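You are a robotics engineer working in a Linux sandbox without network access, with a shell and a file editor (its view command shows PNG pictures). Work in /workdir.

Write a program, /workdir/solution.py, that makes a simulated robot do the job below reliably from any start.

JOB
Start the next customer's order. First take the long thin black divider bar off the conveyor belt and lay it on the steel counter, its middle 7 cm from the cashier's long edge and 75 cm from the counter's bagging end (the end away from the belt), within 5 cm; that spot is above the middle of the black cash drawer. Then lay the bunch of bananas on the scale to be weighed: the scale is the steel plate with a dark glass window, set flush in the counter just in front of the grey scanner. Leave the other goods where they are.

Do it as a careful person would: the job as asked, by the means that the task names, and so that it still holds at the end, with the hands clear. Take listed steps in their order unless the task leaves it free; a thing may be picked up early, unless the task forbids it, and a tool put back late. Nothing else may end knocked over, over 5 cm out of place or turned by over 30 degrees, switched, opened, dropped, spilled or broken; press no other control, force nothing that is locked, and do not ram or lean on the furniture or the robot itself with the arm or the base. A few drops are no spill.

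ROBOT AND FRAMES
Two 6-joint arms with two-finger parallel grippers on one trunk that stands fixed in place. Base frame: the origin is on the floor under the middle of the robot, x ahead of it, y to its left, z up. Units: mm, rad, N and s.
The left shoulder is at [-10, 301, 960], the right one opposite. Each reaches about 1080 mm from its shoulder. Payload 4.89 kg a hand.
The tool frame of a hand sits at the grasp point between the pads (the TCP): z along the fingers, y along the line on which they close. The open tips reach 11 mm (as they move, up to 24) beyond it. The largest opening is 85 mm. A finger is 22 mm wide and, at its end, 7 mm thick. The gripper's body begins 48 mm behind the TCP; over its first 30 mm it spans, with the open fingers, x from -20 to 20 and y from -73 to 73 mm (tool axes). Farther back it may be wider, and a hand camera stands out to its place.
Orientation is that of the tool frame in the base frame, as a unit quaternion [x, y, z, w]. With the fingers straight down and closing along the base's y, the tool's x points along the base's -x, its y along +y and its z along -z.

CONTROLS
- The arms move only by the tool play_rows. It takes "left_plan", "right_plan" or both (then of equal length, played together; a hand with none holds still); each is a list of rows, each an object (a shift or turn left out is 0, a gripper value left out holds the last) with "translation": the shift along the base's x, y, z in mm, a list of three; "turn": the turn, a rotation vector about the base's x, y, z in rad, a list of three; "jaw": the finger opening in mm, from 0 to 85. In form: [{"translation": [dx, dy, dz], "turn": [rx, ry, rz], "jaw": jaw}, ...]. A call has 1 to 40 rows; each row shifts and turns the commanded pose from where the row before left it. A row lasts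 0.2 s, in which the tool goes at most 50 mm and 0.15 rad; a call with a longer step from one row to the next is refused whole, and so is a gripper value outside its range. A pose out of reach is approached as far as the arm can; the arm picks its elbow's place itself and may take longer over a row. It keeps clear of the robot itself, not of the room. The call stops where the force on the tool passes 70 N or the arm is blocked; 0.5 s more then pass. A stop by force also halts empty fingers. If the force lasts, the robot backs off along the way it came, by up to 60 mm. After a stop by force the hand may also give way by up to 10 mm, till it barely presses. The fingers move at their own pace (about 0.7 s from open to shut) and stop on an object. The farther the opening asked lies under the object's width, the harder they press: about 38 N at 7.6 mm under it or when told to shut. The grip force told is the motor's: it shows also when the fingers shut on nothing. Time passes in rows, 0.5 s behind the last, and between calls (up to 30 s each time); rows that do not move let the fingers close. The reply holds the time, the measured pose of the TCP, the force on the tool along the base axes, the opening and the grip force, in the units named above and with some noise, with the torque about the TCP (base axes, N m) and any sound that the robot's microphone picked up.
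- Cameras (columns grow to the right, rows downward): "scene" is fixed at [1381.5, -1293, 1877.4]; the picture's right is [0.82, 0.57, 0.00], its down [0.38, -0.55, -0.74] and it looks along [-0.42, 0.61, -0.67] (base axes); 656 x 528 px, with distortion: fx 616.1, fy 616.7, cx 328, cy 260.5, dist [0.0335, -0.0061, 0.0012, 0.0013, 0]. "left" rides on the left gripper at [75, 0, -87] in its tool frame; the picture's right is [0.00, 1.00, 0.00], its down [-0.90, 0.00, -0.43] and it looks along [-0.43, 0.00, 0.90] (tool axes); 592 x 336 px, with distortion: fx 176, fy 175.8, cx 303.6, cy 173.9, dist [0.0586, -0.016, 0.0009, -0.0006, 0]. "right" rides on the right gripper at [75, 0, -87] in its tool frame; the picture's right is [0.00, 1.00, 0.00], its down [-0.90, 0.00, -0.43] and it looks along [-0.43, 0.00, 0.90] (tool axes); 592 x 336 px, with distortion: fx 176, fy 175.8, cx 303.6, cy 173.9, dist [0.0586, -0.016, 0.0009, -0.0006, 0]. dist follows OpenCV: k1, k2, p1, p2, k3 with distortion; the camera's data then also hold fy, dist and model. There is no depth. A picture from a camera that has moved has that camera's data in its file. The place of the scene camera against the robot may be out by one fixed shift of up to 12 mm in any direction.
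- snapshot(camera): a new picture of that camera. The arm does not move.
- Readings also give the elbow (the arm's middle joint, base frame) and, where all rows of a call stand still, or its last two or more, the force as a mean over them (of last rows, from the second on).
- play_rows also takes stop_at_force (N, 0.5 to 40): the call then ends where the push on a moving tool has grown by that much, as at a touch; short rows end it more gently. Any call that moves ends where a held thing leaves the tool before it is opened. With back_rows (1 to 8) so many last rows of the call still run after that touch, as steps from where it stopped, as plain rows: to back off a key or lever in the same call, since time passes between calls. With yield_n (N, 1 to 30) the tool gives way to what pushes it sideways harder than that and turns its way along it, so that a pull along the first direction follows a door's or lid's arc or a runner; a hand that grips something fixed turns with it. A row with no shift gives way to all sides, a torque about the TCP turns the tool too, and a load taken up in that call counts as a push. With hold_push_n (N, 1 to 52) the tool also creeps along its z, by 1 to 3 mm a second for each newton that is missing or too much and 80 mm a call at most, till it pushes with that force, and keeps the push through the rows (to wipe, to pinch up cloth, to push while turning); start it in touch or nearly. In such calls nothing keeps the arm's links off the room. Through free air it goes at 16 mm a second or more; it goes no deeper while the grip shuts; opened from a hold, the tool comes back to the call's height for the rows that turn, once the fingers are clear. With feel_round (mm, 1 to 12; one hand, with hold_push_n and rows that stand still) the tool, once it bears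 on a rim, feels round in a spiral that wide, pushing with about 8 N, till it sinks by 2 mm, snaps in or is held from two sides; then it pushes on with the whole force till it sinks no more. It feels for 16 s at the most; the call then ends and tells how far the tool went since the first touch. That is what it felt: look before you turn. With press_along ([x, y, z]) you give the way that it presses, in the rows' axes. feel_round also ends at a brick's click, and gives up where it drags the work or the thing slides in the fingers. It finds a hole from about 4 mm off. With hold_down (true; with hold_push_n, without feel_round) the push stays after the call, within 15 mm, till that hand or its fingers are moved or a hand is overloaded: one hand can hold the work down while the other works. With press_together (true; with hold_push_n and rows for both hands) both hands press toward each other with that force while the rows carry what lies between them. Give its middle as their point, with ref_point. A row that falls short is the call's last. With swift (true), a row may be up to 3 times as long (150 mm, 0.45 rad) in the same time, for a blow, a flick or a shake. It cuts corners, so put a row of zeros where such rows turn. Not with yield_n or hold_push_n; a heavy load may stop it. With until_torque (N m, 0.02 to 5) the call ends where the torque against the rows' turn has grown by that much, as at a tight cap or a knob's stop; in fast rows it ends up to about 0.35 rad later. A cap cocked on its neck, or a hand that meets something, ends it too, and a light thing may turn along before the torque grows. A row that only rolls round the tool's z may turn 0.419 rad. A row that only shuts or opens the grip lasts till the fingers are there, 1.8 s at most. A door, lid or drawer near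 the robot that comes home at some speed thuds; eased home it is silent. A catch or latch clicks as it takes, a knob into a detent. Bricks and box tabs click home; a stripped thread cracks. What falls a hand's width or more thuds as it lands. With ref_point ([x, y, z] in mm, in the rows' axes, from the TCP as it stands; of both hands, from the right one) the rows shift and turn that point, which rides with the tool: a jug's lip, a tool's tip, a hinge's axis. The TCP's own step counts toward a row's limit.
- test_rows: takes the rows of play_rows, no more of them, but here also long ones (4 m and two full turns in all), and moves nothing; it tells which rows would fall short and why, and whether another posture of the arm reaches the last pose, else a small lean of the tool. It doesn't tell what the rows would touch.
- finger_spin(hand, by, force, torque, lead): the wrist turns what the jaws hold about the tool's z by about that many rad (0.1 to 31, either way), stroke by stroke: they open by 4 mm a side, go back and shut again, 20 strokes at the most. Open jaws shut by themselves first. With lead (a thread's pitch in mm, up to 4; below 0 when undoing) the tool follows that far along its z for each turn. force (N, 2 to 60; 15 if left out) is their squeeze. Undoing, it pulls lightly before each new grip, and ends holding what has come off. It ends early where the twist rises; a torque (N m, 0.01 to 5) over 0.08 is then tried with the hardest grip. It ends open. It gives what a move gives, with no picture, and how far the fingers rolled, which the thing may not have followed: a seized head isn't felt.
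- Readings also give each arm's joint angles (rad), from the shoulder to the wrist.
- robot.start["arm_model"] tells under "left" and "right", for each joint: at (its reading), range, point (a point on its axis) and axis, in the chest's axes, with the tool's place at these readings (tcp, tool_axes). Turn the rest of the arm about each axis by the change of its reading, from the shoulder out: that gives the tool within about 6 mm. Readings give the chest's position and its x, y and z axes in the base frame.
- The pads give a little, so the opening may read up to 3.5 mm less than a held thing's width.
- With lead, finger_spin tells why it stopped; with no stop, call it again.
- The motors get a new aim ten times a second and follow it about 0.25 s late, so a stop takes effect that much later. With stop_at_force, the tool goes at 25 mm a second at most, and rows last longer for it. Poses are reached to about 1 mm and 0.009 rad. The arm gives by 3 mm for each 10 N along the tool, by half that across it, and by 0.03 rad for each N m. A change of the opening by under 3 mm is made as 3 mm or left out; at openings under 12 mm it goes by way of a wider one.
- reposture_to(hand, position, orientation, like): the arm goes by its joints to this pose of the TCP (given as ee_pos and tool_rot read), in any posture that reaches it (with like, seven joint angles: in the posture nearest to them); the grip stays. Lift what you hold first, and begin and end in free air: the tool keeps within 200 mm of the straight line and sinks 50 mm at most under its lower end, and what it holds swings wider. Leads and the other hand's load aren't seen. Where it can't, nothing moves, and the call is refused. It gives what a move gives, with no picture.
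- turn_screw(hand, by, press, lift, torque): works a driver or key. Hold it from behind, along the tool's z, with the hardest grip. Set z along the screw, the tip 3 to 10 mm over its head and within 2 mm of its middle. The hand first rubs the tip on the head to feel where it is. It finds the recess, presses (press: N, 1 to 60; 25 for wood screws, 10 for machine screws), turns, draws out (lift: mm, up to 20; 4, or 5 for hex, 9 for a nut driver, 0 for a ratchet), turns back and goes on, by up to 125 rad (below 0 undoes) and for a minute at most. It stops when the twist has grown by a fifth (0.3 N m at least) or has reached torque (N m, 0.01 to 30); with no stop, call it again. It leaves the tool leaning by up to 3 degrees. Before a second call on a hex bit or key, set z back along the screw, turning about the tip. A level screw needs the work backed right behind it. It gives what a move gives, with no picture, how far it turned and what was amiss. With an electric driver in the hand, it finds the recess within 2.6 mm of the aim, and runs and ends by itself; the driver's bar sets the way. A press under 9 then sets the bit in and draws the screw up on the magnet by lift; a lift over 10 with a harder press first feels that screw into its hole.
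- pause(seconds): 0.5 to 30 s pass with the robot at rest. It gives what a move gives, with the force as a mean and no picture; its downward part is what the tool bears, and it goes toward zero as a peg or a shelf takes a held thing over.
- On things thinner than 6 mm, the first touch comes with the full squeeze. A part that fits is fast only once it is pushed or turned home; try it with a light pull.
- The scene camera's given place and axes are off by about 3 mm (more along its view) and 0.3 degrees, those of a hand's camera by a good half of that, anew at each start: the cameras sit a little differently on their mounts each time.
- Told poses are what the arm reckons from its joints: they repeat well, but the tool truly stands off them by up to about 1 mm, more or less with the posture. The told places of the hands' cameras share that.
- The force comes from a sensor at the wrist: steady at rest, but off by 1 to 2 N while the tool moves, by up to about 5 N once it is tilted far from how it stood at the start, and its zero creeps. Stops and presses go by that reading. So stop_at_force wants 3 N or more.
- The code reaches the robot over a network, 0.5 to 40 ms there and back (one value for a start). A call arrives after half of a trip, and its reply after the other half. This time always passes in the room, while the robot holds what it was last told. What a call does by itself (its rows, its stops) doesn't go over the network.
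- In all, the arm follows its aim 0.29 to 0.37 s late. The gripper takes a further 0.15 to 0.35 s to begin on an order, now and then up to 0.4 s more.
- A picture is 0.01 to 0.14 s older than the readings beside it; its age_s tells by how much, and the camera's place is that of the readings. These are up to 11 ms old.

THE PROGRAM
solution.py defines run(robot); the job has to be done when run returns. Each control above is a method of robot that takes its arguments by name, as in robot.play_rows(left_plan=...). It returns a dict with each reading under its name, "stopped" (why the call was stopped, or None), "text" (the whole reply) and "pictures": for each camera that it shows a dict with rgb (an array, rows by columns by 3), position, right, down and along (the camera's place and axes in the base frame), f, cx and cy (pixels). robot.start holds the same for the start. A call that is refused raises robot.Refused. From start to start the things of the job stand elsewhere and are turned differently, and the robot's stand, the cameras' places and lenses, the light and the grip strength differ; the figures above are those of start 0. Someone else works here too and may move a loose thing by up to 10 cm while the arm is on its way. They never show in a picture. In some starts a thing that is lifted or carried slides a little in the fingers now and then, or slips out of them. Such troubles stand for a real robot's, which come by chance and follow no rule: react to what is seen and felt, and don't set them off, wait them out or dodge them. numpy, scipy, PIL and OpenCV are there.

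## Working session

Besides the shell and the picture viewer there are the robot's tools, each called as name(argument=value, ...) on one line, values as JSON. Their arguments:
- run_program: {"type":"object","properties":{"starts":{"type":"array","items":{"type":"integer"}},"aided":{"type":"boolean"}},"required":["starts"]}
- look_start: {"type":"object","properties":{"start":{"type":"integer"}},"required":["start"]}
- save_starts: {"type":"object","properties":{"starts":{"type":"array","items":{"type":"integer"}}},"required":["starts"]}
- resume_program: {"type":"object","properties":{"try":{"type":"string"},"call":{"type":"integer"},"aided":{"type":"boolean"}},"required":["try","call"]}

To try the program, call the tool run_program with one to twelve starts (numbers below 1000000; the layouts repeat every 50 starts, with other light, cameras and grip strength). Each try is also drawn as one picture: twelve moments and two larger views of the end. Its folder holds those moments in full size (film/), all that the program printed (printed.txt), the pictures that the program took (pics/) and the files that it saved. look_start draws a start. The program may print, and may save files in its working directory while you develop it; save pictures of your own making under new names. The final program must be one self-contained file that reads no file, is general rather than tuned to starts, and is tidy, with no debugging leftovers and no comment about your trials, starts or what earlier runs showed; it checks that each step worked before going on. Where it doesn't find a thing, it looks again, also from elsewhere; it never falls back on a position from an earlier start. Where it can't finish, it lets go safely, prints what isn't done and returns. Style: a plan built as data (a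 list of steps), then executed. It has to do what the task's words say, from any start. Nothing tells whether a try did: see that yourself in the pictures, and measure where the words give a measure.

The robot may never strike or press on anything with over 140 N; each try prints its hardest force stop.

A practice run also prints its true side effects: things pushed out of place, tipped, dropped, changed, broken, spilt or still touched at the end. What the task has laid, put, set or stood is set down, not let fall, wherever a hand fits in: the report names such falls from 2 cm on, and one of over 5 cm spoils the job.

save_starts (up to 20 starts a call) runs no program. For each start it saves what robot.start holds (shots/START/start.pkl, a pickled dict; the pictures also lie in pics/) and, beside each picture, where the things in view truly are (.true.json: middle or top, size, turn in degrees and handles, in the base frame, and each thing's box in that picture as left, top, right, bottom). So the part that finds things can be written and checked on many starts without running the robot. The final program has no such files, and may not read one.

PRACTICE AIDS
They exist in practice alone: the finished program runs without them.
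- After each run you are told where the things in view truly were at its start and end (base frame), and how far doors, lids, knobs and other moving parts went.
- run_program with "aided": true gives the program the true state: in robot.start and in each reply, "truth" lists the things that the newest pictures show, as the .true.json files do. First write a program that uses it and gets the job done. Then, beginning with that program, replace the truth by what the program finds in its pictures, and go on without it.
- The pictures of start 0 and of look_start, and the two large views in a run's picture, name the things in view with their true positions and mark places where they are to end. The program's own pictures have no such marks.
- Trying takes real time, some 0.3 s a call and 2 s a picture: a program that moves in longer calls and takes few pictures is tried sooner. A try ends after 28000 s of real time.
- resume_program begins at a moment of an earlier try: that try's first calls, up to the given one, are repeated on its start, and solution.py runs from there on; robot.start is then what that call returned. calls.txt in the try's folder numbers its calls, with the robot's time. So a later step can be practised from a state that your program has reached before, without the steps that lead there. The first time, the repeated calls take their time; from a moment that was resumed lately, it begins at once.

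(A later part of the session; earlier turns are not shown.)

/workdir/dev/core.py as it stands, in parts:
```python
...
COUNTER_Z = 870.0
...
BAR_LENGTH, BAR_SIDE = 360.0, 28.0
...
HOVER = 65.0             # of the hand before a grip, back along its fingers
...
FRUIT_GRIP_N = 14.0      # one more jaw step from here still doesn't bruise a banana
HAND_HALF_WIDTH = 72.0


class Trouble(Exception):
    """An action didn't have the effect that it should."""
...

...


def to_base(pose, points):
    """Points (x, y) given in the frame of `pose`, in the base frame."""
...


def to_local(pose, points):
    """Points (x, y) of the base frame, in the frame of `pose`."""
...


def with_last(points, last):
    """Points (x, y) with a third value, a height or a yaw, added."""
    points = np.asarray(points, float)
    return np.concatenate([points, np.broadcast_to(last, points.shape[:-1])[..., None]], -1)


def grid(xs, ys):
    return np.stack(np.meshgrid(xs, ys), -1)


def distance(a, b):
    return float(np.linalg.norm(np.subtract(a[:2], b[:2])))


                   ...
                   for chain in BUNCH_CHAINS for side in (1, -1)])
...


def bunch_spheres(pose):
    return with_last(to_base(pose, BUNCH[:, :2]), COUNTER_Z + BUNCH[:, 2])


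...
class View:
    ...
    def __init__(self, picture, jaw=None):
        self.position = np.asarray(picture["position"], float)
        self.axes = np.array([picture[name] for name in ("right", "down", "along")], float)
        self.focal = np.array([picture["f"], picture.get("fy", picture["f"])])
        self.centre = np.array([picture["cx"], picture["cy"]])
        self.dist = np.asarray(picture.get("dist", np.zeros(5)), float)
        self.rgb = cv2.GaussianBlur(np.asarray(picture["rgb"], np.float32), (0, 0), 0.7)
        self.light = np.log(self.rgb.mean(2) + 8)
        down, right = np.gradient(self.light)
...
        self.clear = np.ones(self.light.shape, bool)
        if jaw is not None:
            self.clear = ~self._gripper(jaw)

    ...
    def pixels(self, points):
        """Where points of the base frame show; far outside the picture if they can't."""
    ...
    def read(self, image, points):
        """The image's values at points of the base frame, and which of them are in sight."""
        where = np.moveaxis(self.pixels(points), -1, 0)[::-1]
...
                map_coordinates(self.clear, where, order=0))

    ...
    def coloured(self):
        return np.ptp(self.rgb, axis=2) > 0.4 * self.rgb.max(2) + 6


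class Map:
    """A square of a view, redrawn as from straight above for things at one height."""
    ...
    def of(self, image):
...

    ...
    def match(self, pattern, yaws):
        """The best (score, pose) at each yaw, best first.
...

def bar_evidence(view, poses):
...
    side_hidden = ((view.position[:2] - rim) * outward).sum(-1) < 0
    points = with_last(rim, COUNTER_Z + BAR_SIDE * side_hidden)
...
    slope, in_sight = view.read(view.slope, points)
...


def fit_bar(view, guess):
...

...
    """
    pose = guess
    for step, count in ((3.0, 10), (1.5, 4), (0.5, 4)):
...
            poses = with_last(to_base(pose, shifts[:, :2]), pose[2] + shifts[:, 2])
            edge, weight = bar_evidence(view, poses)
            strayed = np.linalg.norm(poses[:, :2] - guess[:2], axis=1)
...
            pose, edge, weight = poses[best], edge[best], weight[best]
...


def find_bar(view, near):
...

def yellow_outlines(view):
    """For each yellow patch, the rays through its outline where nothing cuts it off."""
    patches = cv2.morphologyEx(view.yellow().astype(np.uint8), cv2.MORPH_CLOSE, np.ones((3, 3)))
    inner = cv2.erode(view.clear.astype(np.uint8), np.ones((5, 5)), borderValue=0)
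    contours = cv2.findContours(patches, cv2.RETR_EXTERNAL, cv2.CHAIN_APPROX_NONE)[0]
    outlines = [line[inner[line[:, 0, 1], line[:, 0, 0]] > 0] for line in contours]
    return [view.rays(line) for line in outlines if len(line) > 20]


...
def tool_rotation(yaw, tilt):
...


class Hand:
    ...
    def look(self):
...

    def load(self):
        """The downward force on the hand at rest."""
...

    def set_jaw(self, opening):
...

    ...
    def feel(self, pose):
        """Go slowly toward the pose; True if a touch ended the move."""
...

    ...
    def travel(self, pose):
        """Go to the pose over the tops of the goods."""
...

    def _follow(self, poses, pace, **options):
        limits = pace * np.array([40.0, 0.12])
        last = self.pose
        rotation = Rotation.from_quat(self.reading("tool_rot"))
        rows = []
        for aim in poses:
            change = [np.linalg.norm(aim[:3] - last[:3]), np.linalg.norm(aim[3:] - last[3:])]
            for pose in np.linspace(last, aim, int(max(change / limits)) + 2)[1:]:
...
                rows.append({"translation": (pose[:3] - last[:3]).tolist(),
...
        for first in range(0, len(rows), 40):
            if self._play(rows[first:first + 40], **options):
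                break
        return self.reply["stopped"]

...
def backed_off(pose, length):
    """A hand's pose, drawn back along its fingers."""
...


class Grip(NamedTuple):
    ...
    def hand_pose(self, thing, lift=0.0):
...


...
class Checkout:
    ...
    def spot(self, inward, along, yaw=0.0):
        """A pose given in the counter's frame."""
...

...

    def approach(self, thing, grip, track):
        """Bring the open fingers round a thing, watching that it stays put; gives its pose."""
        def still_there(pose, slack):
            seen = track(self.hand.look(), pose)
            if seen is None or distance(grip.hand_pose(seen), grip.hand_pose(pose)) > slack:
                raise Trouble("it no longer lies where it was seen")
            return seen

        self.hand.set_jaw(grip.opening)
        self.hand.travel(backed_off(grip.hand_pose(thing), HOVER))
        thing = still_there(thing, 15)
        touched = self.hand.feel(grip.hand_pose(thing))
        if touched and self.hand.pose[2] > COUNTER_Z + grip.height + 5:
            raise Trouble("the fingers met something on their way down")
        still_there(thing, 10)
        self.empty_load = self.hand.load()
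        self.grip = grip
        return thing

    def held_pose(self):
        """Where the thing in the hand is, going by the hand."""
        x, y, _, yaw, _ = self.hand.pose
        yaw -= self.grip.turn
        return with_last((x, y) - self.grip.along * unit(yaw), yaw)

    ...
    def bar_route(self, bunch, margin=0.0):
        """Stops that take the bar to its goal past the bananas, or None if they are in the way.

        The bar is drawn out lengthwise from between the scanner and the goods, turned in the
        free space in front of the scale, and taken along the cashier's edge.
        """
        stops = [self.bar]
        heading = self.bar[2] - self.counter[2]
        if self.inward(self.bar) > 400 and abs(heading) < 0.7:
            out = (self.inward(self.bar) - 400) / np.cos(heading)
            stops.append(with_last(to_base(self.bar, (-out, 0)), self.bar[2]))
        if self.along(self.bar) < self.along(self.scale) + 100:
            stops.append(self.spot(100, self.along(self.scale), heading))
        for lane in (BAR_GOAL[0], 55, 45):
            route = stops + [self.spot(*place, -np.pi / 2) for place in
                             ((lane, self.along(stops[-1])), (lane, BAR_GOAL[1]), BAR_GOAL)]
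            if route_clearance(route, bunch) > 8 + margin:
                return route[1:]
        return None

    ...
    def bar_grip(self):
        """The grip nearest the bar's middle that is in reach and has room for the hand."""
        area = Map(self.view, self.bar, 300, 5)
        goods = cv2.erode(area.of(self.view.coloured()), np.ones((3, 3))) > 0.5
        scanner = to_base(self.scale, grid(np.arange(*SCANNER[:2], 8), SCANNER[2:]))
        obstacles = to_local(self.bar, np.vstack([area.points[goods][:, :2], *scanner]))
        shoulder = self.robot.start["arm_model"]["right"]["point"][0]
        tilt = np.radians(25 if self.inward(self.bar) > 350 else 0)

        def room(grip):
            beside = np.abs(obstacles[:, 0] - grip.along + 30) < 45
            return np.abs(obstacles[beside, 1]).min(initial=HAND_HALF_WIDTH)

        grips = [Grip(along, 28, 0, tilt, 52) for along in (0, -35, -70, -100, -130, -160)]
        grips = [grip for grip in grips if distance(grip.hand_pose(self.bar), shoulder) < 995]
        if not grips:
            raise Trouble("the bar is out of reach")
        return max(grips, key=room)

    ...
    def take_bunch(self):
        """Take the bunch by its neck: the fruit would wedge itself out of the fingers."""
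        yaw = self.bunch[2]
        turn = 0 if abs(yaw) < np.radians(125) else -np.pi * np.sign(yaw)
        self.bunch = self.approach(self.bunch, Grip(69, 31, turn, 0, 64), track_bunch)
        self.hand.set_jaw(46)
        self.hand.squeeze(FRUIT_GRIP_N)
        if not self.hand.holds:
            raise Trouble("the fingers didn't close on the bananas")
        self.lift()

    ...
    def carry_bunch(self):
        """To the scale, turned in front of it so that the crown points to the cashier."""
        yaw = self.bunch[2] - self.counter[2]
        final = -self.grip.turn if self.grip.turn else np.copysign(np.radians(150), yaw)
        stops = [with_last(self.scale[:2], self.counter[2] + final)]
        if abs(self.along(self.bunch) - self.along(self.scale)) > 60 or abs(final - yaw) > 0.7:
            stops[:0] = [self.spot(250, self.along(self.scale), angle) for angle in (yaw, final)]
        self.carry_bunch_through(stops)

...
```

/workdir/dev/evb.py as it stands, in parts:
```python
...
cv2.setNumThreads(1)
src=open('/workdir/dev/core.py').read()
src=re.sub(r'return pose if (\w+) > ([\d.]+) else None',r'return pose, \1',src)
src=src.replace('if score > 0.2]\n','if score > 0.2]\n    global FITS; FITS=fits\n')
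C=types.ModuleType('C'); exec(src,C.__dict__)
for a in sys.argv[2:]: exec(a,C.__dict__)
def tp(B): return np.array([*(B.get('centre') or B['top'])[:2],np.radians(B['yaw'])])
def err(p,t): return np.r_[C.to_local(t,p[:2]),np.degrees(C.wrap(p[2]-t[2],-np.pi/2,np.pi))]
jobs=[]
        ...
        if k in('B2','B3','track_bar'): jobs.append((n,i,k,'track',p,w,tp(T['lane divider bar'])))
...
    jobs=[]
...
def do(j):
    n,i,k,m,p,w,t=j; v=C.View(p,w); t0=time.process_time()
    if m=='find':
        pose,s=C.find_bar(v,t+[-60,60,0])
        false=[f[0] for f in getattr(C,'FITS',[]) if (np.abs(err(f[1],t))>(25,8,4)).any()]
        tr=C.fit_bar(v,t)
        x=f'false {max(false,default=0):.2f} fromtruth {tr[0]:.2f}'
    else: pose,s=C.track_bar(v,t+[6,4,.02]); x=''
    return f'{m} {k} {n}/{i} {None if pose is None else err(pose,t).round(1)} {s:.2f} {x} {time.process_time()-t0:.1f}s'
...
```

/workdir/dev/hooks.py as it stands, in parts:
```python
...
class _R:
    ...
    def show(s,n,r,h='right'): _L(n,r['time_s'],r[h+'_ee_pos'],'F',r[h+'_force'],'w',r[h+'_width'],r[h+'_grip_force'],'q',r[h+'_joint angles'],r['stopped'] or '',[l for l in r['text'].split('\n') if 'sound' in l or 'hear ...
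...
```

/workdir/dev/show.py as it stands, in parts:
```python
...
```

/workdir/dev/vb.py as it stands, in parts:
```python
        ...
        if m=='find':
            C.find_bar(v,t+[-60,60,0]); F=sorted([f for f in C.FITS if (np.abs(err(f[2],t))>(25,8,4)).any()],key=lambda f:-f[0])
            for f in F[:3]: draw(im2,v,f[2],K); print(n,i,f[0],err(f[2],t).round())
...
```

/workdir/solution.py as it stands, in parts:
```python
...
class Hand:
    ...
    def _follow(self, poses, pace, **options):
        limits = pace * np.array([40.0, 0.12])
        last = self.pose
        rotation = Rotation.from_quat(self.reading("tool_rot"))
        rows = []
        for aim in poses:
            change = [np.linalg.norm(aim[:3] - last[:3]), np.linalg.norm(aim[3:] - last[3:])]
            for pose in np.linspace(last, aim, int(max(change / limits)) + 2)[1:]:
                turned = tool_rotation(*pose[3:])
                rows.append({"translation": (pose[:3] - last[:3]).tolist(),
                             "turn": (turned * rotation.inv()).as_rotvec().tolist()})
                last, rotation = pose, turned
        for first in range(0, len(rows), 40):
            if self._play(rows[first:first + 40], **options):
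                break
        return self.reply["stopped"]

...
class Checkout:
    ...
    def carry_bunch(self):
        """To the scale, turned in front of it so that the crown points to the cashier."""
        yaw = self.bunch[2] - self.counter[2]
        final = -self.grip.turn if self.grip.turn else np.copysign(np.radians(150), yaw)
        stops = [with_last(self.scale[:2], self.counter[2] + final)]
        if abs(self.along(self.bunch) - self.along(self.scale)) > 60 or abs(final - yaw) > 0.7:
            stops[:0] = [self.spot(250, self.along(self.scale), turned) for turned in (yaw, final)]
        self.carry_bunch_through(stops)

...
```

```bash
cd /workdir; python3 - <<'E'
s=open('dev/core.py').read()
def sub(a,b,new):
    global s
    i=s.index(a); j=s.index(b,i); s=s[:i]+new+s[j:]
def rep(a,b):
    global s
    assert s.count(a)==1,(a,s.count(a)); s=s.replace(a,b)
sub('def to_base','def with_last','''def turned(points, yaw):
    x, y = np.moveaxis(np.asarray(points, float), -1, 0)
    return np.stack([x * np.cos(yaw) - y * np.sin(yaw), x * np.sin(yaw) + y * np.cos(yaw)], -1)


def to_base(pose, points):
    """Points (x, y) given in the frame of `pose`, in the base frame."""
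    return turned(points, pose[2]) + pose[:2]


def to_local(pose, points):
    """Points (x, y) of the base frame, in the frame of `pose`."""
    return turned(np.subtract(points, pose[:2]), -pose[2])


''')
sub('\n\nEPS, NEG','def bunch_spheres','''# Points round the bar, each with the outward direction there.
BAR_RIM = np.array([side * np.array(point) for side in (1, -1) for point in
                    [(x * BAR_LENGTH, BAR_SIDE / 2, 0, 1) for x in np.linspace(-0.485, 0.485, 51)]
                    + [(BAR_LENGTH / 2, y * BAR_SIDE, 1, 0) for y in np.linspace(-0.32, 0.32, 8)]])


''')
sub('def bar_evidence','def yellow_outlines','''def bar_evidence(view, poses):
    """For points on the outline of a bar at each pose: how surely they lie on an edge with a
    plain surface inside it (up to 1), and how many pixels each stands for."""
    rim, outward = (turned(half, poses[:, 2:]) for half in np.hsplit(BAR_RIM, 2))
    rim += poses[:, None, :2]
    side_hidden = ((view.position[:2] - rim) * outward).sum(-1) < 0
    points = with_last(rim, COUNTER_Z + BAR_SIDE * side_hidden)
    ahead = with_last(7 * turned(outward, np.pi / 2), 0)
    stretch = (view.pixels(points + ahead) - view.pixels(points)) @ (1, 1j)
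    slope, in_sight = view.read(view.slope, points)
    slope *= np.exp(-1j * np.angle(stretch))
    along, across = slope.real, slope.imag
    edge = across ** 2 / (across ** 2 + (4 * along) ** 2 + 0.02 ** 2)
    edge[across < 0] *= 0.7  # less likely, but the glossy bar can outshine the belt
    inside = with_last(rim - 0.4 * BAR_SIDE * outward, COUNTER_Z + BAR_SIDE)
    return edge * view.read(view.plain, inside)[0], np.abs(stretch) * in_sight


def fit_bar(view, guess):
    """(agreement up to 1, pose) of the bar that fits best near a guess.

    Both long sides and at least one end have to show.
    """
    pose = guess
    for step, count in ((3.0, 10), (1.5, 4), (0.5, 4)):
        ticks = np.arange(-count, count + 1) * step
        near, far = grid(ticks, ticks).reshape(-1, 2).T
        sideways = np.column_stack([0 * near, (near + far) / 2, (far - near) / BAR_LENGTH])
        lengthwise = np.outer(np.arange(-30, 31) * step, (1, 0, 0))
        for shifts in (sideways, lengthwise):
            poses = with_last(to_base(pose, shifts[:, :2]), pose[2] + shifts[:, 2])
            edge, weight = bar_evidence(view, poses)
            strayed = np.linalg.norm(poses[:, :2] - guess[:2], axis=1)
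            best = (((edge - 0.25) * weight).sum(1) - 0.3 * strayed).argmax()
            pose, edge, weight = poses[best], edge[best], weight[best]
    faces = np.array([(0, 1), (0, -1), (1, 0), (-1, 0)]) @ BAR_RIM[:, 2:].T > 0
    left, right, *ends = (edge[face] @ weight[face] / max(weight[face].sum(), 5) for face in faces)
    return float(min(left, right) * max(ends)), pose


def find_bar(view, near):
    """The divider: the end of a colourless dark streak, with an outline of the bar's size."""
    area = Map(view, near, 420, 5, height=BAR_SIDE / 2)
    dark = area.dark(70, 0.5) * (1 - area.of(view.coloured()))
    x, y = BAR_LENGTH / 2, BAR_SIDE / 2
    pattern = [(dark, (-x, 0, -y, y), 1.4), (dark, (-x - 40, 0, -y - 30, y + 30), -1.4)]
    guesses = area.match(pattern, np.radians(np.arange(0, 360, 4)))[:30]
    fits = [fit_bar(view, pose) for score, pose in guesses if score > 0.2]
    agreement, pose = max(fits, key=lambda fit: fit[0], default=(0, None))
    return pose if agreement > 0.25 else None


def track_bar(view, pose):
    """The bar from close by, if it still lies about there."""
    agreement, pose = fit_bar(view, pose)
    return pose if agreement > 0.2 else None


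''')
rep('''        self.slope = right + 1j * down
        self.plain = ~self.coloured() / (1 + (np.abs(self.slope) / PL) ** 2)
''','''        self.slope = right + 1j * down  # of the light, per pixel
        self.plain = ~self.coloured() / (1 + (np.abs(self.slope) / 0.06) ** 2)
''')
rep('''        return (map_coordinates(image, where, np.result_type(image, np.float32), order=1, mode="nearest"),
''','''        kind = np.result_type(image, np.float32)
        return (map_coordinates(image, where, kind, order=1, mode="nearest"),
''')
rep('''                turned = tool_rotation(*pose[3:])
                rows.append({"translation": (pose[:3] - last[:3]).tolist(),
                             "turn": (turned * rotation.inv()).as_rotvec().tolist()})
                last, rotation = pose, turned''','''                wanted = tool_rotation(*pose[3:])
                rows.append({"translation": (pose[:3] - last[:3]).tolist(),
                             "turn": (wanted * rotation.inv()).as_rotvec().tolist()})
                last, rotation = pose, wanted''')
rep("self.along(self.scale), turned) for turned in (yaw, final)]","self.along(self.scale), angle) for angle in (yaw, final)]")
open('dev/core.py','w').write(s)
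s=open('dev/evb.py').read()
s=s.replace("C=types.Mod","src=src.replace('if score > 0.2]\\n','if score > 0.2]\\n    global FITS; FITS=fits\\n')\nC=types.Mod")
s=s.replace("f[1]>.25 and ","").replace("err(f[2],t)","err(f[1],t)").replace(" end {tr[1]:.2f}","")
s=s.replace("def do(j):","""if os.environ.get('SC'):
    jobs=[]
    for q in range(0,30,2):
        d,T=load(q); jobs.append(('shot',q,'S','find',d['pictures']['scene'],None,tp(T['lane divider bar'])))
def do(j):""")
open('dev/evb.py','w').write(s)
E
cd dev; python3 evb.py '00[78]*' | grep -v ' B3 '; SC=1 python3 evb.py none
```

```text
find B1 007_start0/5 [-0.5 -2.   1.2] 0.44 false 0.08 fromtruth 0.41 1.8s
find B1 007_start12/5 [1.6 1.2 0.1] 0.48 false 0.07 fromtruth 0.48 1.8s
find B1 007_start15/5 [-3.3 -0.2  0.5] 0.48 false 0.11 fromtruth 0.40 1.7s
find B1 007_start2/5 [-1. -2.  1.] 0.48 false 0.06 fromtruth 0.44 1.7s
find B1 007_start23/5 [-1.2  3.7 -0.2] 0.39 false 0.17 fromtruth 0.40 1.9s
find B1 007_start5/5 [-2.6 -3.5  1.1] 0.55 false 0.14 fromtruth 0.54 1.8s
find B6 007_start0/11 [-0.3 -1.5  0.2] 0.81 false 0.22 fromtruth 0.76 1.7s
find B6 007_start12/11 [0.6 2.5 0.1] 0.88 false 0.24 fromtruth 0.88 1.8s
find B6 007_start15/11 [-2.1 -0.1  0.4] 0.78 false 0.19 fromtruth 0.76 1.7s
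find B6 007_start2/11 [ 2.7  0.6 -0.3] 0.75 false 0.16 fromtruth 0.75 1.8s
find B6 007_start23/11 [ 431.4 -365.1   82.9] 0.05 false 0.05 fromtruth 0.00 1.7s
find B6 007_start5/11 [ 0.9 -1.3  0.3] 0.82 false 0.21 fromtruth 0.80 1.7s
find R1 007_start0/2 [ 267.1 -232.   -82.8] 0.08 false 0.08 fromtruth 0.26 1.8s
find R1 007_start12/2 [-1.5  1.6  0.2] 0.34 false 0.08 fromtruth 0.35 1.8s
find R1 007_start15/2 [-0.5  4.9 -1.2] 0.32 false 0.28 fromtruth 0.31 1.7s
find R1 007_start2/2 [-1.6 -0.3 -0. ] 0.41 false 0.09 fromtruth 0.45 1.7s
find R1 007_start23/2 [-3.7  3.5 -0.8] 0.33 false 0.09 fromtruth 0.33 1.8s
find R1 007_start5/2 [-2.8  5.4 -2.4] 0.28 false 0.08 fromtruth 0.31 1.8s
find R2 007_start0/4 [-2.5 -2.8  0.8] 0.51 false 0.26 fromtruth 0.45 1.8s
find R2 007_start12/4 [-1.9  6.4 -1.6] 0.47 false 0.21 fromtruth 0.55 1.9s
find R2 007_start15/4 [-3.  -1.7  1.1] 0.51 false 0.40 fromtruth 0.50 1.9s
find R2 007_start2/4 [ 0.2  1.4 -0.3] 0.48 false 0.34 fromtruth 0.47 1.8s
find R2 007_start23/4 [-3.9  1.3 -0.3] 0.48 false 0.23 fromtruth 0.52 1.7s
find R2 007_start5/4 [-3.5  5.  -2.5] 0.50 false 0.15 fromtruth 0.51 1.7s
find find_bar 008_start1/5 [-0.6  1.7 -0.3] 0.47 false 0.21 fromtruth 0.46 1.7s
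find find_bar 008_start1/9 [1.2 2.7 0.2] 0.58 false 0.18 fromtruth 0.56 1.6s
find find_bar 008_start21/10 [-1.2  0.5  0.1] 0.50 false 0.11 fromtruth 0.50 1.8s
find find_bar 008_start21/5 [-0.8  0.5 -0.2] 0.45 false 0.27 fromtruth 0.40 1.7s
find find_bar 008_start23/5 [-1.4  2.5  0. ] 0.45 false 0.34 fromtruth 0.44 1.8s
find find_bar 008_start23/9 [-1.9  2.2 -0.1] 0.46 false 0.36 fromtruth 0.45 1.7s
find find_scale 008_start1/2 [ 0.3  4.8 -1.2] 0.27 false 0.15 fromtruth 0.27 1.7s
find find_scale 008_start21/2 [-1.7  1.5 -0.6] 0.32 false 0.13 fromtruth 0.32 1.7s
find find_scale 008_start23/2 [-3.   2.9 -0.4] 0.30 false 0.19 fromtruth 0.30 1.8s
track B2 007_start0/6 [-6.1  1.6 -0. ] 0.51  0.0s
track B2 007_start12/6 [2.4 1.  0.1] 0.61  0.0s
track B2 007_start15/6 [-5.7  2.3 -0.1] 0.53  0.0s
track B2 007_start2/6 [-4.6  0.6 -0. ] 0.46  0.0s
track B2 007_start23/6 [-1.1  2.3 -0.3] 0.49  0.0s
track B2 007_start5/6 [-1.6 -0.4  0.1] 0.58  0.0s
track track_bar 008_start1/6 [-3.6  0.8 -0.3] 0.48  0.0s
track track_bar 008_start1/7 [10.4 -1.  -0.4] 0.00  0.0s
track track_bar 008_start21/6 [-0.6  1.3 -0.4] 0.56  0.0s
track track_bar 008_start21/7 [-7.1  2.9 -0.6] 0.00  0.0s
track track_bar 008_start23/10 [ 6.4  1.8 -0.3] 0.25  0.0s
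track track_bar 008_start23/6 [-35.1   1.7  -0.2] 0.47  0.0s
find S shot/0 [-161.2 -533.4  -73.3] 0.23 false 0.23 fromtruth 0.42 1.8s
find S shot/10 [0.8 1.6 0.6] 0.37 false 0.32 fromtruth 0.34 1.9s
find S shot/12 [ 6.9 -2.   0.1] 0.29 false 0.17 fromtruth 0.30 1.8s
find S shot/14 [-4.8  3.3  0.6] 0.42 false 0.28 fromtruth 0.40 1.9s
find S shot/16 [-9.6 -6.7 -0.1] 0.41 false 0.09 fromtruth 0.42 1.8s
find S shot/18 [2.  3.6 0.2] 0.38 false 0.11 fromtruth 0.37 1.9s
find S shot/2 [ 6.7 -2.   0.7] 0.21 false 0.19 fromtruth 0.21 1.9s
find S shot/20 [14.9  2.7  0.1] 0.35 false 0.26 fromtruth 0.35 1.7s
find S shot/22 [-0.7 -5.  -0.2] 0.18 false 0.11 fromtruth 0.18 1.9s
find S shot/24 [-2.  -2.8  0.2] 0.13 false 0.12 fromtruth 0.14 1.8s
find S shot/26 [  0.3 -13.6   0.5] 0.23 false 0.23 fromtruth 0.24 1.9s
find S shot/28 [282.4 279.5 -71.5] 0.20 false 0.20 fromtruth 0.25 1.9s
find S shot/4 [ 2.6 -0.3  0.3] 0.44 false 0.10 fromtruth 0.44 1.9s
find S shot/6 [  67.9 -370.4  -70.1] 0.26 false 0.26 fromtruth 0.23 1.9s
find S shot/8 [ 1.   4.9 -0.6] 0.25 false 0.15 fromtruth 0.25 1.8s
```

```bash
cd /workdir; python3 - <<'E'
s=open('dev/core.py').read()
def sub(a,b,new):
    global s
    i=s.index(a); j=s.index(b,i); s=s[:i]+new+s[j:]
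def rep(a,b):
    global s
    assert s.count(a)==1,(a,s.count(a)); s=s.replace(a,b)
rep("return pose if agreement > 0.25 else None","return pose if agreement > 0.3 else None")
rep("HAND_HALF_WIDTH = 72.0\n","HAND_HALF_WIDTH = 72.0\nBAR_HOLDS = (-70, -100, -130, -160)  # from the bar's middle; from each its end stays in sight\n")
sub("    def approach(","    def held_pose(",'''    def confirm(self, thing, grip, track, slack):
        """Look whether the place to grip still is where it was; gives the thing's pose."""
        seen = track(self.hand.look(), thing)
        if seen is None or distance(grip.hand_pose(seen), grip.hand_pose(thing)) > slack:
            raise Trouble("it no longer lies where it was seen")
        return seen

    def approach(self, thing, grip, track):
        """Bring the open fingers round a thing; gives its pose as seen from close by."""
        self.hand.set_jaw(grip.opening)
        self.hand.travel(backed_off(grip.hand_pose(thing), HOVER))
        thing = self.confirm(thing, grip, track, 15)
        touched = self.hand.feel(grip.hand_pose(thing))
        if touched and self.hand.pose[2] > COUNTER_Z + grip.height + 5:
            raise Trouble("the fingers met something on their way down")
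        self.empty_load = self.hand.load()
        self.grip = grip
        return thing

''')
rep("            stops.append(self.spot(100, self.along(self.scale), heading))","""            hold = self.grip.along if self.grip else BAR_HOLDS[0]
            stops.append(self.spot(30 - hold, self.along(self.scale), heading))""")
rep("for along in (0, -35, -70, -100, -130, -160)]","for along in BAR_HOLDS]")
rep("""        self.hand.set_jaw(46)
""","""        self.confirm(self.bunch, self.grip, track_bunch, 22)
        self.hand.set_jaw(52)
""")
open('dev/core.py','w').write(s)
E
cat > dev/build.sh <<'E'
cd /workdir; cat dev/core.py dev/hooks.py $@ > solution.py
E
cat > dev/sum.sh <<'E'
for d in /workdir/runs/$1*; do echo "== $d"; grep -E '^(>>|##)|stopped|sound|heard' $d/log.txt | grep -vE 'front_end|done: (measure|find)' | sed -E 's/ q \[[^]]*\]//; s/ true \[[^]]*\]//; s/ +/ /g; s/; the commanded pose.*//' | cut -c1-170; done
E
sh dev/build.sh; python3 -c "import ast;ast.parse(open('solution.py').read())"
```

```text
(no output)
```

run_program(starts=[23,21,0,4,12,15], aided=true)

```text
start 23: the program ran to its end; ended at 132 s after 65 calls; force stops 0; side effects: none; picture: runs/009_start23/film.png
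truly, at the start (base frame, mm): lane divider bar middle [1038.0, -593.0, 884.0], turned 162.0 degrees; front strip top [535.0, 0.0, 870.0], turned -90.0 degrees; bunch of bananas middle [617.0, -227.0, 903.0], turned -6.0 degrees; scale top [860.0, -417.0, 870.0], turned -90.0 degrees; crumpled receipt middle [571.0, -700.0, 885.0], turned -90.0 degrees; grey bank card middle [715.0, -110.0, 870.0], turned -96.0 degrees; cash drawer middle [527.0, 6.0, 752.0], slid to 0.0 (shut 0.0, open 310.0); ink pad middle [335.0, -790.0, 878.0], turned 0.0 degrees; tomato soup can middle [820.0, 90.0, 920.0], turned -65.0 degrees; sweet corn can middle [840.0, -110.0, 925.0], turned -85.0 degrees; tomato soup can middle [850.0, -10.0, 920.0], turned -110.0 degrees; blue gift card middle [755.0, -245.0, 870.0], turned -70.0 degrees; baked beans can middle [800.0, 180.0, 925.0], turned -90.0 degrees
truly, at the end (base frame, mm): lane divider bar middle [474.0, 6.0, 884.0], turned 90.0 degrees; front strip top [535.0, 0.0, 870.0], turned -90.0 degrees; bunch of bananas middle [872.0, -422.0, 903.0], turned -154.0 degrees; scale top [860.0, -417.0, 870.0], turned -90.0 degrees; scale platter middle [866.0, -418.0, 864.0], slid to 0.3 (shut 0.0, open 8.0); blue gift card middle [755.0, -245.0, 870.0], turned -70.0 degrees; coupon slip middle [895.0, -245.0, 870.0], its own corners [[861.0, -198.0, 870.0], [845.0, -274.0, 870.0], [928.0, -292.0, 870.0], [945.0, -216.0, 870.0]], 100% lying open; sweet corn can middle [840.0, -110.0, 925.0], turned -85.0 degrees; grey bank card middle [715.0, -110.0, 870.0], turned -96.0 degrees; crumpled receipt middle [571.0, -700.0, 885.0], turned -90.0 degrees; number zero key middle [1117.0, -649.0, 1136.0], slid to -0.0 (shut 0.0, open 3.0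); screen lead middle [1173.0, -376.0, 1019.0]; number one key middle [1124.0, -639.0, 1154.0], slid to -0.0 (shut 0.0, open 3.0); apple middle [970.0, -115.0, 903.0], turned -90.0 degrees; number four key middle [1130.0, -639.0, 1173.0], slid to -0.0 (shut 0.0, open 3.0); number two key middle [1124.0, -660.0, 1154.0], slid to -0.0 (shut 0.0, open 3.0)
truly, parts that move: cash drawer slides from 0 (shut) to 310 (open) mm: 0 at the start, 0 to 0 on the way, 0 at the end; lane light switch turns from -12 (shut) to 12 (open) degrees: 12 at the start, 12 to 12 on the way, 12 at the end; belt switch turns from -12 (shut) to 12 (open) degrees: -12 at the start, -12 to -12 on the way, -12 at the end; till power switch turns from -12 (shut) to 12 (open) degrees: 12 at the start, 12 to 12 on the way, 12 at the end; scale platter slides from 0 (shut) to 8 (open) mm: 0 at the start, 0 to 0.3 on the way, 0.3 at the end; number zero key slides from 0 (shut) to 3 (open) mm: -0 at the start, -0 to -0 on the way, -0 at the end; number one key slides from 0 (shut) to 3 (open) mm: -0 at the start, -0 to -0 on the way, -0 at the end; double zero key slides from 0 (shut) to 3 (open) mm: -0 at the start, -0 to -0 on the way, -0 at the end
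done: measure the counter
done: find the scale
done: lay the divider bar on the counter
done: lay the bananas on the scale

start 21: the program ran to its end; ended at 122 s after 71 calls; force stops 0; side effects: none; picture: runs/009_start21/film.png
truly, at the start (base frame, mm): lane divider bar middle [988.0, -593.0, 884.0], turned 162.0 degrees; front strip top [485.0, 0.0, 870.0], turned -90.0 degrees; bunch of bananas middle [549.0, -220.0, 903.0], turned -179.0 degrees; scale top [810.0, -417.0, 870.0], turned -90.0 degrees; grey bank card middle [665.0, -110.0, 870.0], turned -96.0 degrees; tomato soup can middle [770.0, 90.0, 920.0], turned -65.0 degrees; tomato soup can middle [800.0, -10.0, 920.0], turned -110.0 degrees; sweet corn can middle [790.0, -110.0, 925.0], turned -85.0 degrees; crumpled receipt middle [521.0, -700.0, 885.0], turned -90.0 degrees; baked beans can middle [750.0, 180.0, 925.0], turned -90.0 degrees; blue gift card middle [705.0, -245.0, 870.0], turned -70.0 degrees; macaroni box middle [900.0, 120.0, 960.0], turned -82.0 degrees; raisin box middle [920.0, -10.0, 935.0], turned -96.0 degrees; ink pad middle [285.0, -790.0, 878.0], turned 0.0 degrees; apple middle [920.0, -115.0, 903.0], turned -90.0 degrees; coupon slip middle [845.0, -245.0, 870.0], its own corners [[811.0, -198.0, 870.0], [795.0, -274.0, 870.0], [878.0, -292.0, 870.0], [895.0, -216.0, 870.0]], 100% lying open
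truly, at the end (base frame, mm): lane divider bar middle [423.0, 4.0, 884.0], turned 90.0 degrees; front strip top [485.0, 0.0, 870.0], turned -90.0 degrees; bunch of bananas middle [821.0, -419.0, 903.0], turned 179.0 degrees; scale top [810.0, -417.0, 870.0], turned -90.0 degrees; scale platter middle [816.0, -418.0, 864.0], slid to 0.3 (shut 0.0, open 8.0); blue gift card middle [705.0, -245.0, 870.0], turned -70.0 degrees; coupon slip middle [845.0, -245.0, 870.0], its own corners [[811.0, -198.0, 870.0], [795.0, -274.0, 870.0], [878.0, -292.0, 870.0], [895.0, -216.0, 870.0]], 100% lying open; sweet corn can middle [790.0, -110.0, 925.0], turned -85.0 degrees; grey bank card middle [665.0, -110.0, 870.0], turned -96.0 degrees; crumpled receipt middle [521.0, -700.0, 885.0], turned -90.0 degrees; screen lead middle [1123.0, -376.0, 1019.0]; number zero key middle [1067.0, -649.0, 1136.0], slid to -0.0 (shut 0.0, open 3.0); apple middle [920.0, -115.0, 903.0], turned -90.0 degrees; number one key middle [1074.0, -638.0, 1154.0], slid to -0.0 (shut 0.0, open 3.0); number four key middle [1080.0, -639.0, 1173.0], slid to -0.0 (shut 0.0, open 3.0); number two key middle [1074.0, -660.0, 1154.0], slid to -0.0 (shut 0.0, open 3.0)
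truly, parts that move: lane light switch turns from -12 (shut) to 12 (open) degrees: 12 at the start, 12 to 12 on the way, 12 at the end; belt switch turns from -12 (shut) to 12 (open) degrees: -12 at the start, -12 to -12 on the way, -12 at the end; scale platter slides from 0 (shut) to 8 (open) mm: 0 at the start, 0 to 0.3 on the way, 0.3 at the end; number zero key slides from 0 (shut) to 3 (open) mm: -0 at the start, -0 to -0 on the way, -0 at the end; number one key slides from 0 (shut) to 3 (open) mm: -0 at the start, -0 to -0 on the way, -0 at the end; cash drawer slides from 0 (shut) to 310 (open) mm: 0 at the start, 0 to 0 on the way, 0 at the end; double zero key slides from 0 (shut) to 3 (open) mm: -0 at the start, -0 to -0 on the way, -0 at the end; number two key slides from 0 (shut) to 3 (open) mm: -0 at the start, -0 to -0 on the way, -0 at the end
done: measure the counter
done: find the scale
done: lay the divider bar on the counter
lay the bananas on the scale: it no longer lies where it was seen
done: lay the bananas on the scale

start 0: the program ran to its end; ended at 137 s after 71 calls; force stops 0; side effects: none; picture: runs/009_start0/film.png
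truly, at the start (base frame, mm): lane divider bar middle [1088.0, -643.0, 884.0], turned 162.0 degrees; front strip top [585.0, -50.0, 870.0], turned -90.0 degrees; bunch of bananas middle [648.0, -257.0, 903.0], turned -77.0 degrees; scale top [910.0, -467.0, 870.0], turned -90.0 degrees; belt switch middle [471.0, -468.0, 764.0], turned to -12.0 degrees (shut -12.0, open 12.0); till power switch middle [471.0, -382.0, 766.0], turned to 12.0 degrees (shut -12.0, open 12.0); lane light switch middle [471.0, -554.0, 766.0], turned to 12.0 degrees (shut -12.0, open 12.0); crumpled receipt middle [621.0, -750.0, 885.0], turned -90.0 degrees; cash drawer middle [577.0, -44.0, 752.0], slid to 0.0 (shut 0.0, open 310.0)
truly, at the end (base frame, mm): lane divider bar middle [522.0, -44.0, 884.0], turned 90.0 degrees; front strip top [585.0, -50.0, 870.0], turned -90.0 degrees; bunch of bananas middle [923.0, -468.0, 903.0], turned -152.0 degrees; scale top [910.0, -467.0, 870.0], turned -90.0 degrees; scale platter middle [916.0, -467.0, 864.0], slid to 0.3 (shut 0.0, open 8.0); blue gift card middle [805.0, -295.0, 870.0], turned -70.0 degrees; coupon slip middle [945.0, -295.0, 870.0], its own corners [[912.0, -248.0, 870.0], [895.0, -324.0, 870.0], [978.0, -342.0, 870.0], [995.0, -266.0, 870.0]], 100% lying open; sweet corn can middle [890.0, -160.0, 925.0], turned -85.0 degrees; grey bank card middle [765.0, -160.0, 870.0], turned -96.0 degrees; crumpled receipt middle [621.0, -750.0, 885.0], turned -90.0 degrees; number zero key middle [1167.0, -698.0, 1136.0], slid to -0.0 (shut 0.0, open 3.0); screen lead middle [1223.0, -426.0, 1019.0]; apple middle [1020.0, -165.0, 903.0], turned -90.0 degrees; cracker box middle [1046.0, -783.0, 915.0], turned -108.0 degrees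; number seven key middle [1187.0, -689.0, 1191.0], slid to -0.0 (shut 0.0, open 3.0)
truly, parts that move: belt switch turns from -12 (shut) to 12 (open) degrees: -12 at the start, -12 to -12 on the way, -12 at the end; till power switch turns from -12 (shut) to 12 (open) degrees: 12 at the start, 12 to 12 on the way, 12 at the end; lane light switch turns from -12 (shut) to 12 (open) degrees: 12 at the start, 12 to 12 on the way, 12 at the end; cash drawer slides from 0 (shut) to 310 (open) mm: 0 at the start, 0 to 0 on the way, 0 at the end; scale platter slides from 0 (shut) to 8 (open) mm: 0 at the start, 0 to 0.3 on the way, 0.3 at the end; number zero key slides from 0 (shut) to 3 (open) mm: -0 at the start, -0 to -0 on the way, -0 at the end; number one key slides from 0 (shut) to 3 (open) mm: -0 at the start, -0 to -0 on the way, -0 at the end; number four key slides from 0 (shut) to 3 (open) mm: -0 at the start, -0 to -0 on the way, -0 at the end
done: measure the counter
done: find the scale
done: lay the divider bar on the counter
lay the bananas on the scale: it no longer lies where it was seen
done: lay the bananas on the scale

start 4: the program ran to its end; ended at 150 s after 82 calls; force stops 0; side effects: bananas broken; picture: runs/009_start4/film.png
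truly, at the start (base frame, mm): lane divider bar middle [1088.0, -593.0, 884.0], turned 162.0 degrees; front strip top [585.0, 0.0, 870.0], turned -90.0 degrees; bunch of bananas middle [661.0, -225.0, 903.0], turned -4.0 degrees; scale top [910.0, -417.0, 870.0], turned -90.0 degrees; grey bank card middle [765.0, -110.0, 870.0], turned -96.0 degrees; cash drawer middle [577.0, 6.0, 752.0], slid to 0.0 (shut 0.0, open 310.0); tomato soup can middle [870.0, 90.0, 920.0], turned -65.0 degrees; baked beans can middle [850.0, 180.0, 925.0], turned -90.0 degrees; tomato soup can middle [900.0, -10.0, 920.0], turned -110.0 degrees; sweet corn can middle [890.0, -110.0, 925.0], turned -85.0 degrees; belt switch middle [471.0, -418.0, 764.0], turned to -12.0 degrees (shut -12.0, open 12.0); lane light switch middle [471.0, -504.0, 766.0], turned to 12.0 degrees (shut -12.0, open 12.0); till power switch middle [471.0, -332.0, 766.0], turned to 12.0 degrees (shut -12.0, open 12.0); blue gift card middle [805.0, -245.0, 870.0], turned -70.0 degrees; crumpled receipt middle [621.0, -700.0, 885.0], turned -90.0 degrees; ink pad middle [385.0, -790.0, 878.0], turned 0.0 degrees
truly, at the end (base frame, mm): lane divider bar middle [528.0, 4.0, 884.0], turned 90.0 degrees; front strip top [585.0, 0.0, 870.0], turned -90.0 degrees; bunch of bananas middle [921.0, -420.0, 903.0], turned -153.0 degrees; scale top [910.0, -417.0, 870.0], turned -90.0 degrees; scale platter middle [916.0, -418.0, 864.0], slid to 0.3 (shut 0.0, open 8.0); blue gift card middle [805.0, -245.0, 870.0], turned -70.0 degrees; coupon slip middle [945.0, -245.0, 870.0], its own corners [[911.0, -198.0, 870.0], [895.0, -274.0, 870.0], [978.0, -292.0, 870.0], [995.0, -216.0, 870.0]], 100% lying open; sweet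 corn can middle [890.0, -110.0, 925.0], turned -85.0 degrees; grey bank card middle [765.0, -110.0, 870.0], turned -96.0 degrees; crumpled receipt middle [621.0, -700.0, 885.0], turned -90.0 degrees; screen lead middle [1223.0, -376.0, 1019.0]; number zero key middle [1167.0, -649.0, 1136.0], slid to -0.0 (shut 0.0, open 3.0); apple middle [1020.0, -115.0, 903.0], turned -90.0 degrees; number one key middle [1174.0, -639.0, 1154.0], slid to -0.0 (shut 0.0, open 3.0); number four key middle [1180.0, -639.0, 1173.0], slid to -0.0 (shut 0.0, open 3.0); number two key middle [1174.0, -660.0, 1154.0], slid to -0.0 (shut 0.0, open 3.0)
truly, parts that move: cash drawer slides from 0 (shut) to 310 (open) mm: 0 at the start, 0 to 0 on the way, 0 at the end; belt switch turns from -12 (shut) to 12 (open) degrees: -12 at the start, -12 to -12 on the way, -12 at the end; lane light switch turns from -12 (shut) to 12 (open) degrees: 12 at the start, 12 to 12 on the way, 12 at the end; till power switch turns from -12 (shut) to 12 (open) degrees: 12 at the start, 12 to 12 on the way, 12 at the end; scale platter slides from 0 (shut) to 8 (open) mm: 0 at the start, 0 to 0.3 on the way, 0.3 at the end; number zero key slides from 0 (shut) to 3 (open) mm: -0 at the start, -0 to -0 on the way, -0 at the end; number one key slides from 0 (shut) to 3 (open) mm: -0 at the start, -0 to -0 on the way, -0 at the end; double zero key slides from 0 (shut) to 3 (open) mm: -0 at the start, -0 to -0 on the way, -0 at the end
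done: measure the counter
done: find the scale
lay the divider bar on the counter: stopped in row 9 (right hand): the held thing left the tool; the commanded pose is now the measured one
done: lay the divider bar on the counter
done: lay the bananas on the scale

start 12: the program ran to its end; ended at 121 s after 63 calls; force stops 0; side effects: none; picture: runs/009_start12/film.png
truly, at the start (base frame, mm): lane divider bar middle [1038.0, -643.0, 884.0], turned 162.0 degrees; front strip top [535.0, -50.0, 870.0], turned -90.0 degrees; bunch of bananas middle [606.0, -234.0, 903.0], turned 83.0 degrees; scale top [860.0, -467.0, 870.0], turned -90.0 degrees; crumpled receipt middle [571.0, -750.0, 885.0], turned -90.0 degrees; grey bank card middle [715.0, -160.0, 870.0], turned -96.0 degrees; cash drawer middle [527.0, -44.0, 752.0], slid to 0.0 (shut 0.0, open 310.0); tomato soup can middle [820.0, 40.0, 920.0], turned -65.0 degrees; ink pad middle [335.0, -840.0, 878.0], turned 0.0 degrees; sweet corn can middle [840.0, -160.0, 925.0], turned -85.0 degrees; baked beans can middle [800.0, 130.0, 925.0], turned -90.0 degrees; tomato soup can middle [850.0, -60.0, 920.0], turned -110.0 degrees
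truly, at the end (base frame, mm): lane divider bar middle [480.0, -48.0, 884.0], turned 90.0 degrees; front strip top [535.0, -50.0, 870.0], turned -90.0 degrees; bunch of bananas middle [868.0, -477.0, 903.0], turned 147.0 degrees; scale top [860.0, -467.0, 870.0], turned -90.0 degrees; scale platter middle [866.0, -468.0, 864.0], slid to 0.3 (shut 0.0, open 8.0); blue gift card middle [755.0, -295.0, 870.0], turned -70.0 degrees; coupon slip middle [895.0, -295.0, 870.0], its own corners [[861.0, -248.0, 870.0], [845.0, -324.0, 870.0], [928.0, -342.0, 870.0], [945.0, -266.0, 870.0]], 100% lying open; sweet corn can middle [840.0, -160.0, 925.0], turned -85.0 degrees; grey bank card middle [715.0, -160.0, 870.0], turned -96.0 degrees; crumpled receipt middle [571.0, -750.0, 885.0], turned -90.0 degrees; number zero key middle [1117.0, -699.0, 1136.0], slid to -0.0 (shut 0.0, open 3.0); number one key middle [1124.0, -689.0, 1154.0], slid to -0.0 (shut 0.0, open 3.0); screen lead middle [1173.0, -426.0, 1019.0]; apple middle [970.0, -165.0, 903.0], turned -90.0 degrees; number four key middle [1130.0, -689.0, 1173.0], slid to -0.0 (shut 0.0, open 3.0); number two key middle [1124.0, -710.0, 1154.0], slid to -0.0 (shut 0.0, open 3.0)
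truly, parts that move: cash drawer slides from 0 (shut) to 310 (open) mm: 0 at the start, 0 to 0 on the way, 0 at the end; lane light switch turns from -12 (shut) to 12 (open) degrees: 12 at the start, 12 to 12 on the way, 12 at the end; belt switch turns from -12 (shut) to 12 (open) degrees: -12 at the start, -12 to -12 on the way, -12 at the end; till power switch turns from -12 (shut) to 12 (open) degrees: 12 at the start, 12 to 12 on the way, 12 at the end; scale platter slides from 0 (shut) to 8 (open) mm: 0 at the start, 0 to 0.3 on the way, 0.3 at the end; number zero key slides from 0 (shut) to 3 (open) mm: -0 at the start, -0 to -0 on the way, -0 at the end; number one key slides from 0 (shut) to 3 (open) mm: -0 at the start, -0 to -0 on the way, -0 at the end; double zero key slides from 0 (shut) to 3 (open) mm: -0 at the start, -0 to -0 on the way, -0 at the end
done: measure the counter
done: find the scale
done: lay the divider bar on the counter
done: lay the bananas on the scale

start 15: the program ran to its end; ended at 114 s after 63 calls; force stops 0; side effects: none; picture: runs/009_start15/film.png
truly, at the start (base frame, mm): lane divider bar middle [988.0, -593.0, 884.0], turned 162.0 degrees; front strip top [485.0, 0.0, 870.0], turned -90.0 degrees; bunch of bananas middle [552.0, -228.0, 903.0], turned 176.0 degrees; scale top [810.0, -417.0, 870.0], turned -90.0 degrees; crumpled receipt middle [521.0, -700.0, 885.0], turned -90.0 degrees; grey bank card middle [665.0, -110.0, 870.0], turned -96.0 degrees; tomato soup can middle [770.0, 90.0, 920.0], turned -65.0 degrees; baked beans can middle [750.0, 180.0, 925.0], turned -90.0 degrees; cash drawer middle [477.0, 6.0, 752.0], slid to 0.0 (shut 0.0, open 310.0); tomato soup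 can middle [800.0, -10.0, 920.0], turned -110.0 degrees; sweet corn can middle [790.0, -110.0, 925.0], turned -85.0 degrees; ink pad middle [285.0, -790.0, 878.0], turned 0.0 degrees; blue gift card middle [705.0, -245.0, 870.0], turned -70.0 degrees
truly, at the end (base frame, mm): lane divider bar middle [424.0, 6.0, 884.0], turned 90.0 degrees; front strip top [485.0, 0.0, 870.0], turned -90.0 degrees; bunch of bananas middle [821.0, -422.0, 903.0], turned 176.0 degrees; scale top [810.0, -417.0, 870.0], turned -90.0 degrees; scale platter middle [816.0, -418.0, 864.0], slid to 0.3 (shut 0.0, open 8.0); blue gift card middle [705.0, -245.0, 870.0], turned -70.0 degrees; coupon slip middle [845.0, -245.0, 870.0], its own corners [[811.0, -198.0, 870.0], [795.0, -274.0, 870.0], [878.0, -292.0, 870.0], [895.0, -216.0, 870.0]], 100% lying open; sweet corn can middle [790.0, -110.0, 925.0], turned -85.0 degrees; grey bank card middle [665.0, -110.0, 870.0], turned -96.0 degrees; crumpled receipt middle [521.0, -700.0, 885.0], turned -90.0 degrees; screen lead middle [1123.0, -376.0, 1019.0]; apple middle [920.0, -115.0, 903.0], turned -90.0 degrees; number zero key middle [1067.0, -649.0, 1136.0], slid to -0.0 (shut 0.0, open 3.0); number one key middle [1074.0, -638.0, 1154.0], slid to -0.0 (shut 0.0, open 3.0); number four key middle [1080.0, -639.0, 1173.0], slid to -0.0 (shut 0.0, open 3.0); number two key middle [1074.0, -660.0, 1154.0], slid to -0.0 (shut 0.0, open 3.0)
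truly, parts that move: cash drawer slides from 0 (shut) to 310 (open) mm: 0 at the start, 0 to 0 on the way, 0 at the end; lane light switch turns from -12 (shut) to 12 (open) degrees: 12 at the start, 12 to 12 on the way, 12 at the end; belt switch turns from -12 (shut) to 12 (open) degrees: -12 at the start, -12 to -12 on the way, -12 at the end; till power switch turns from -12 (shut) to 12 (open) degrees: 12 at the start, 12 to 12 on the way, 12 at the end; scale platter slides from 0 (shut) to 8 (open) mm: 0 at the start, 0 to 0.3 on the way, 0.3 at the end; number zero key slides from 0 (shut) to 3 (open) mm: -0 at the start, -0 to -0 on the way, -0 at the end; number one key slides from 0 (shut) to 3 (open) mm: -0 at the start, -0 to -0 on the way, -0 at the end; number two key slides from 0 (shut) to 3 (open) mm: -0 at the start, -0 to -0 on the way, -0 at the end
done: measure the counter
done: find the scale
done: lay the divider bar on the counter
done: lay the bananas on the scale
```

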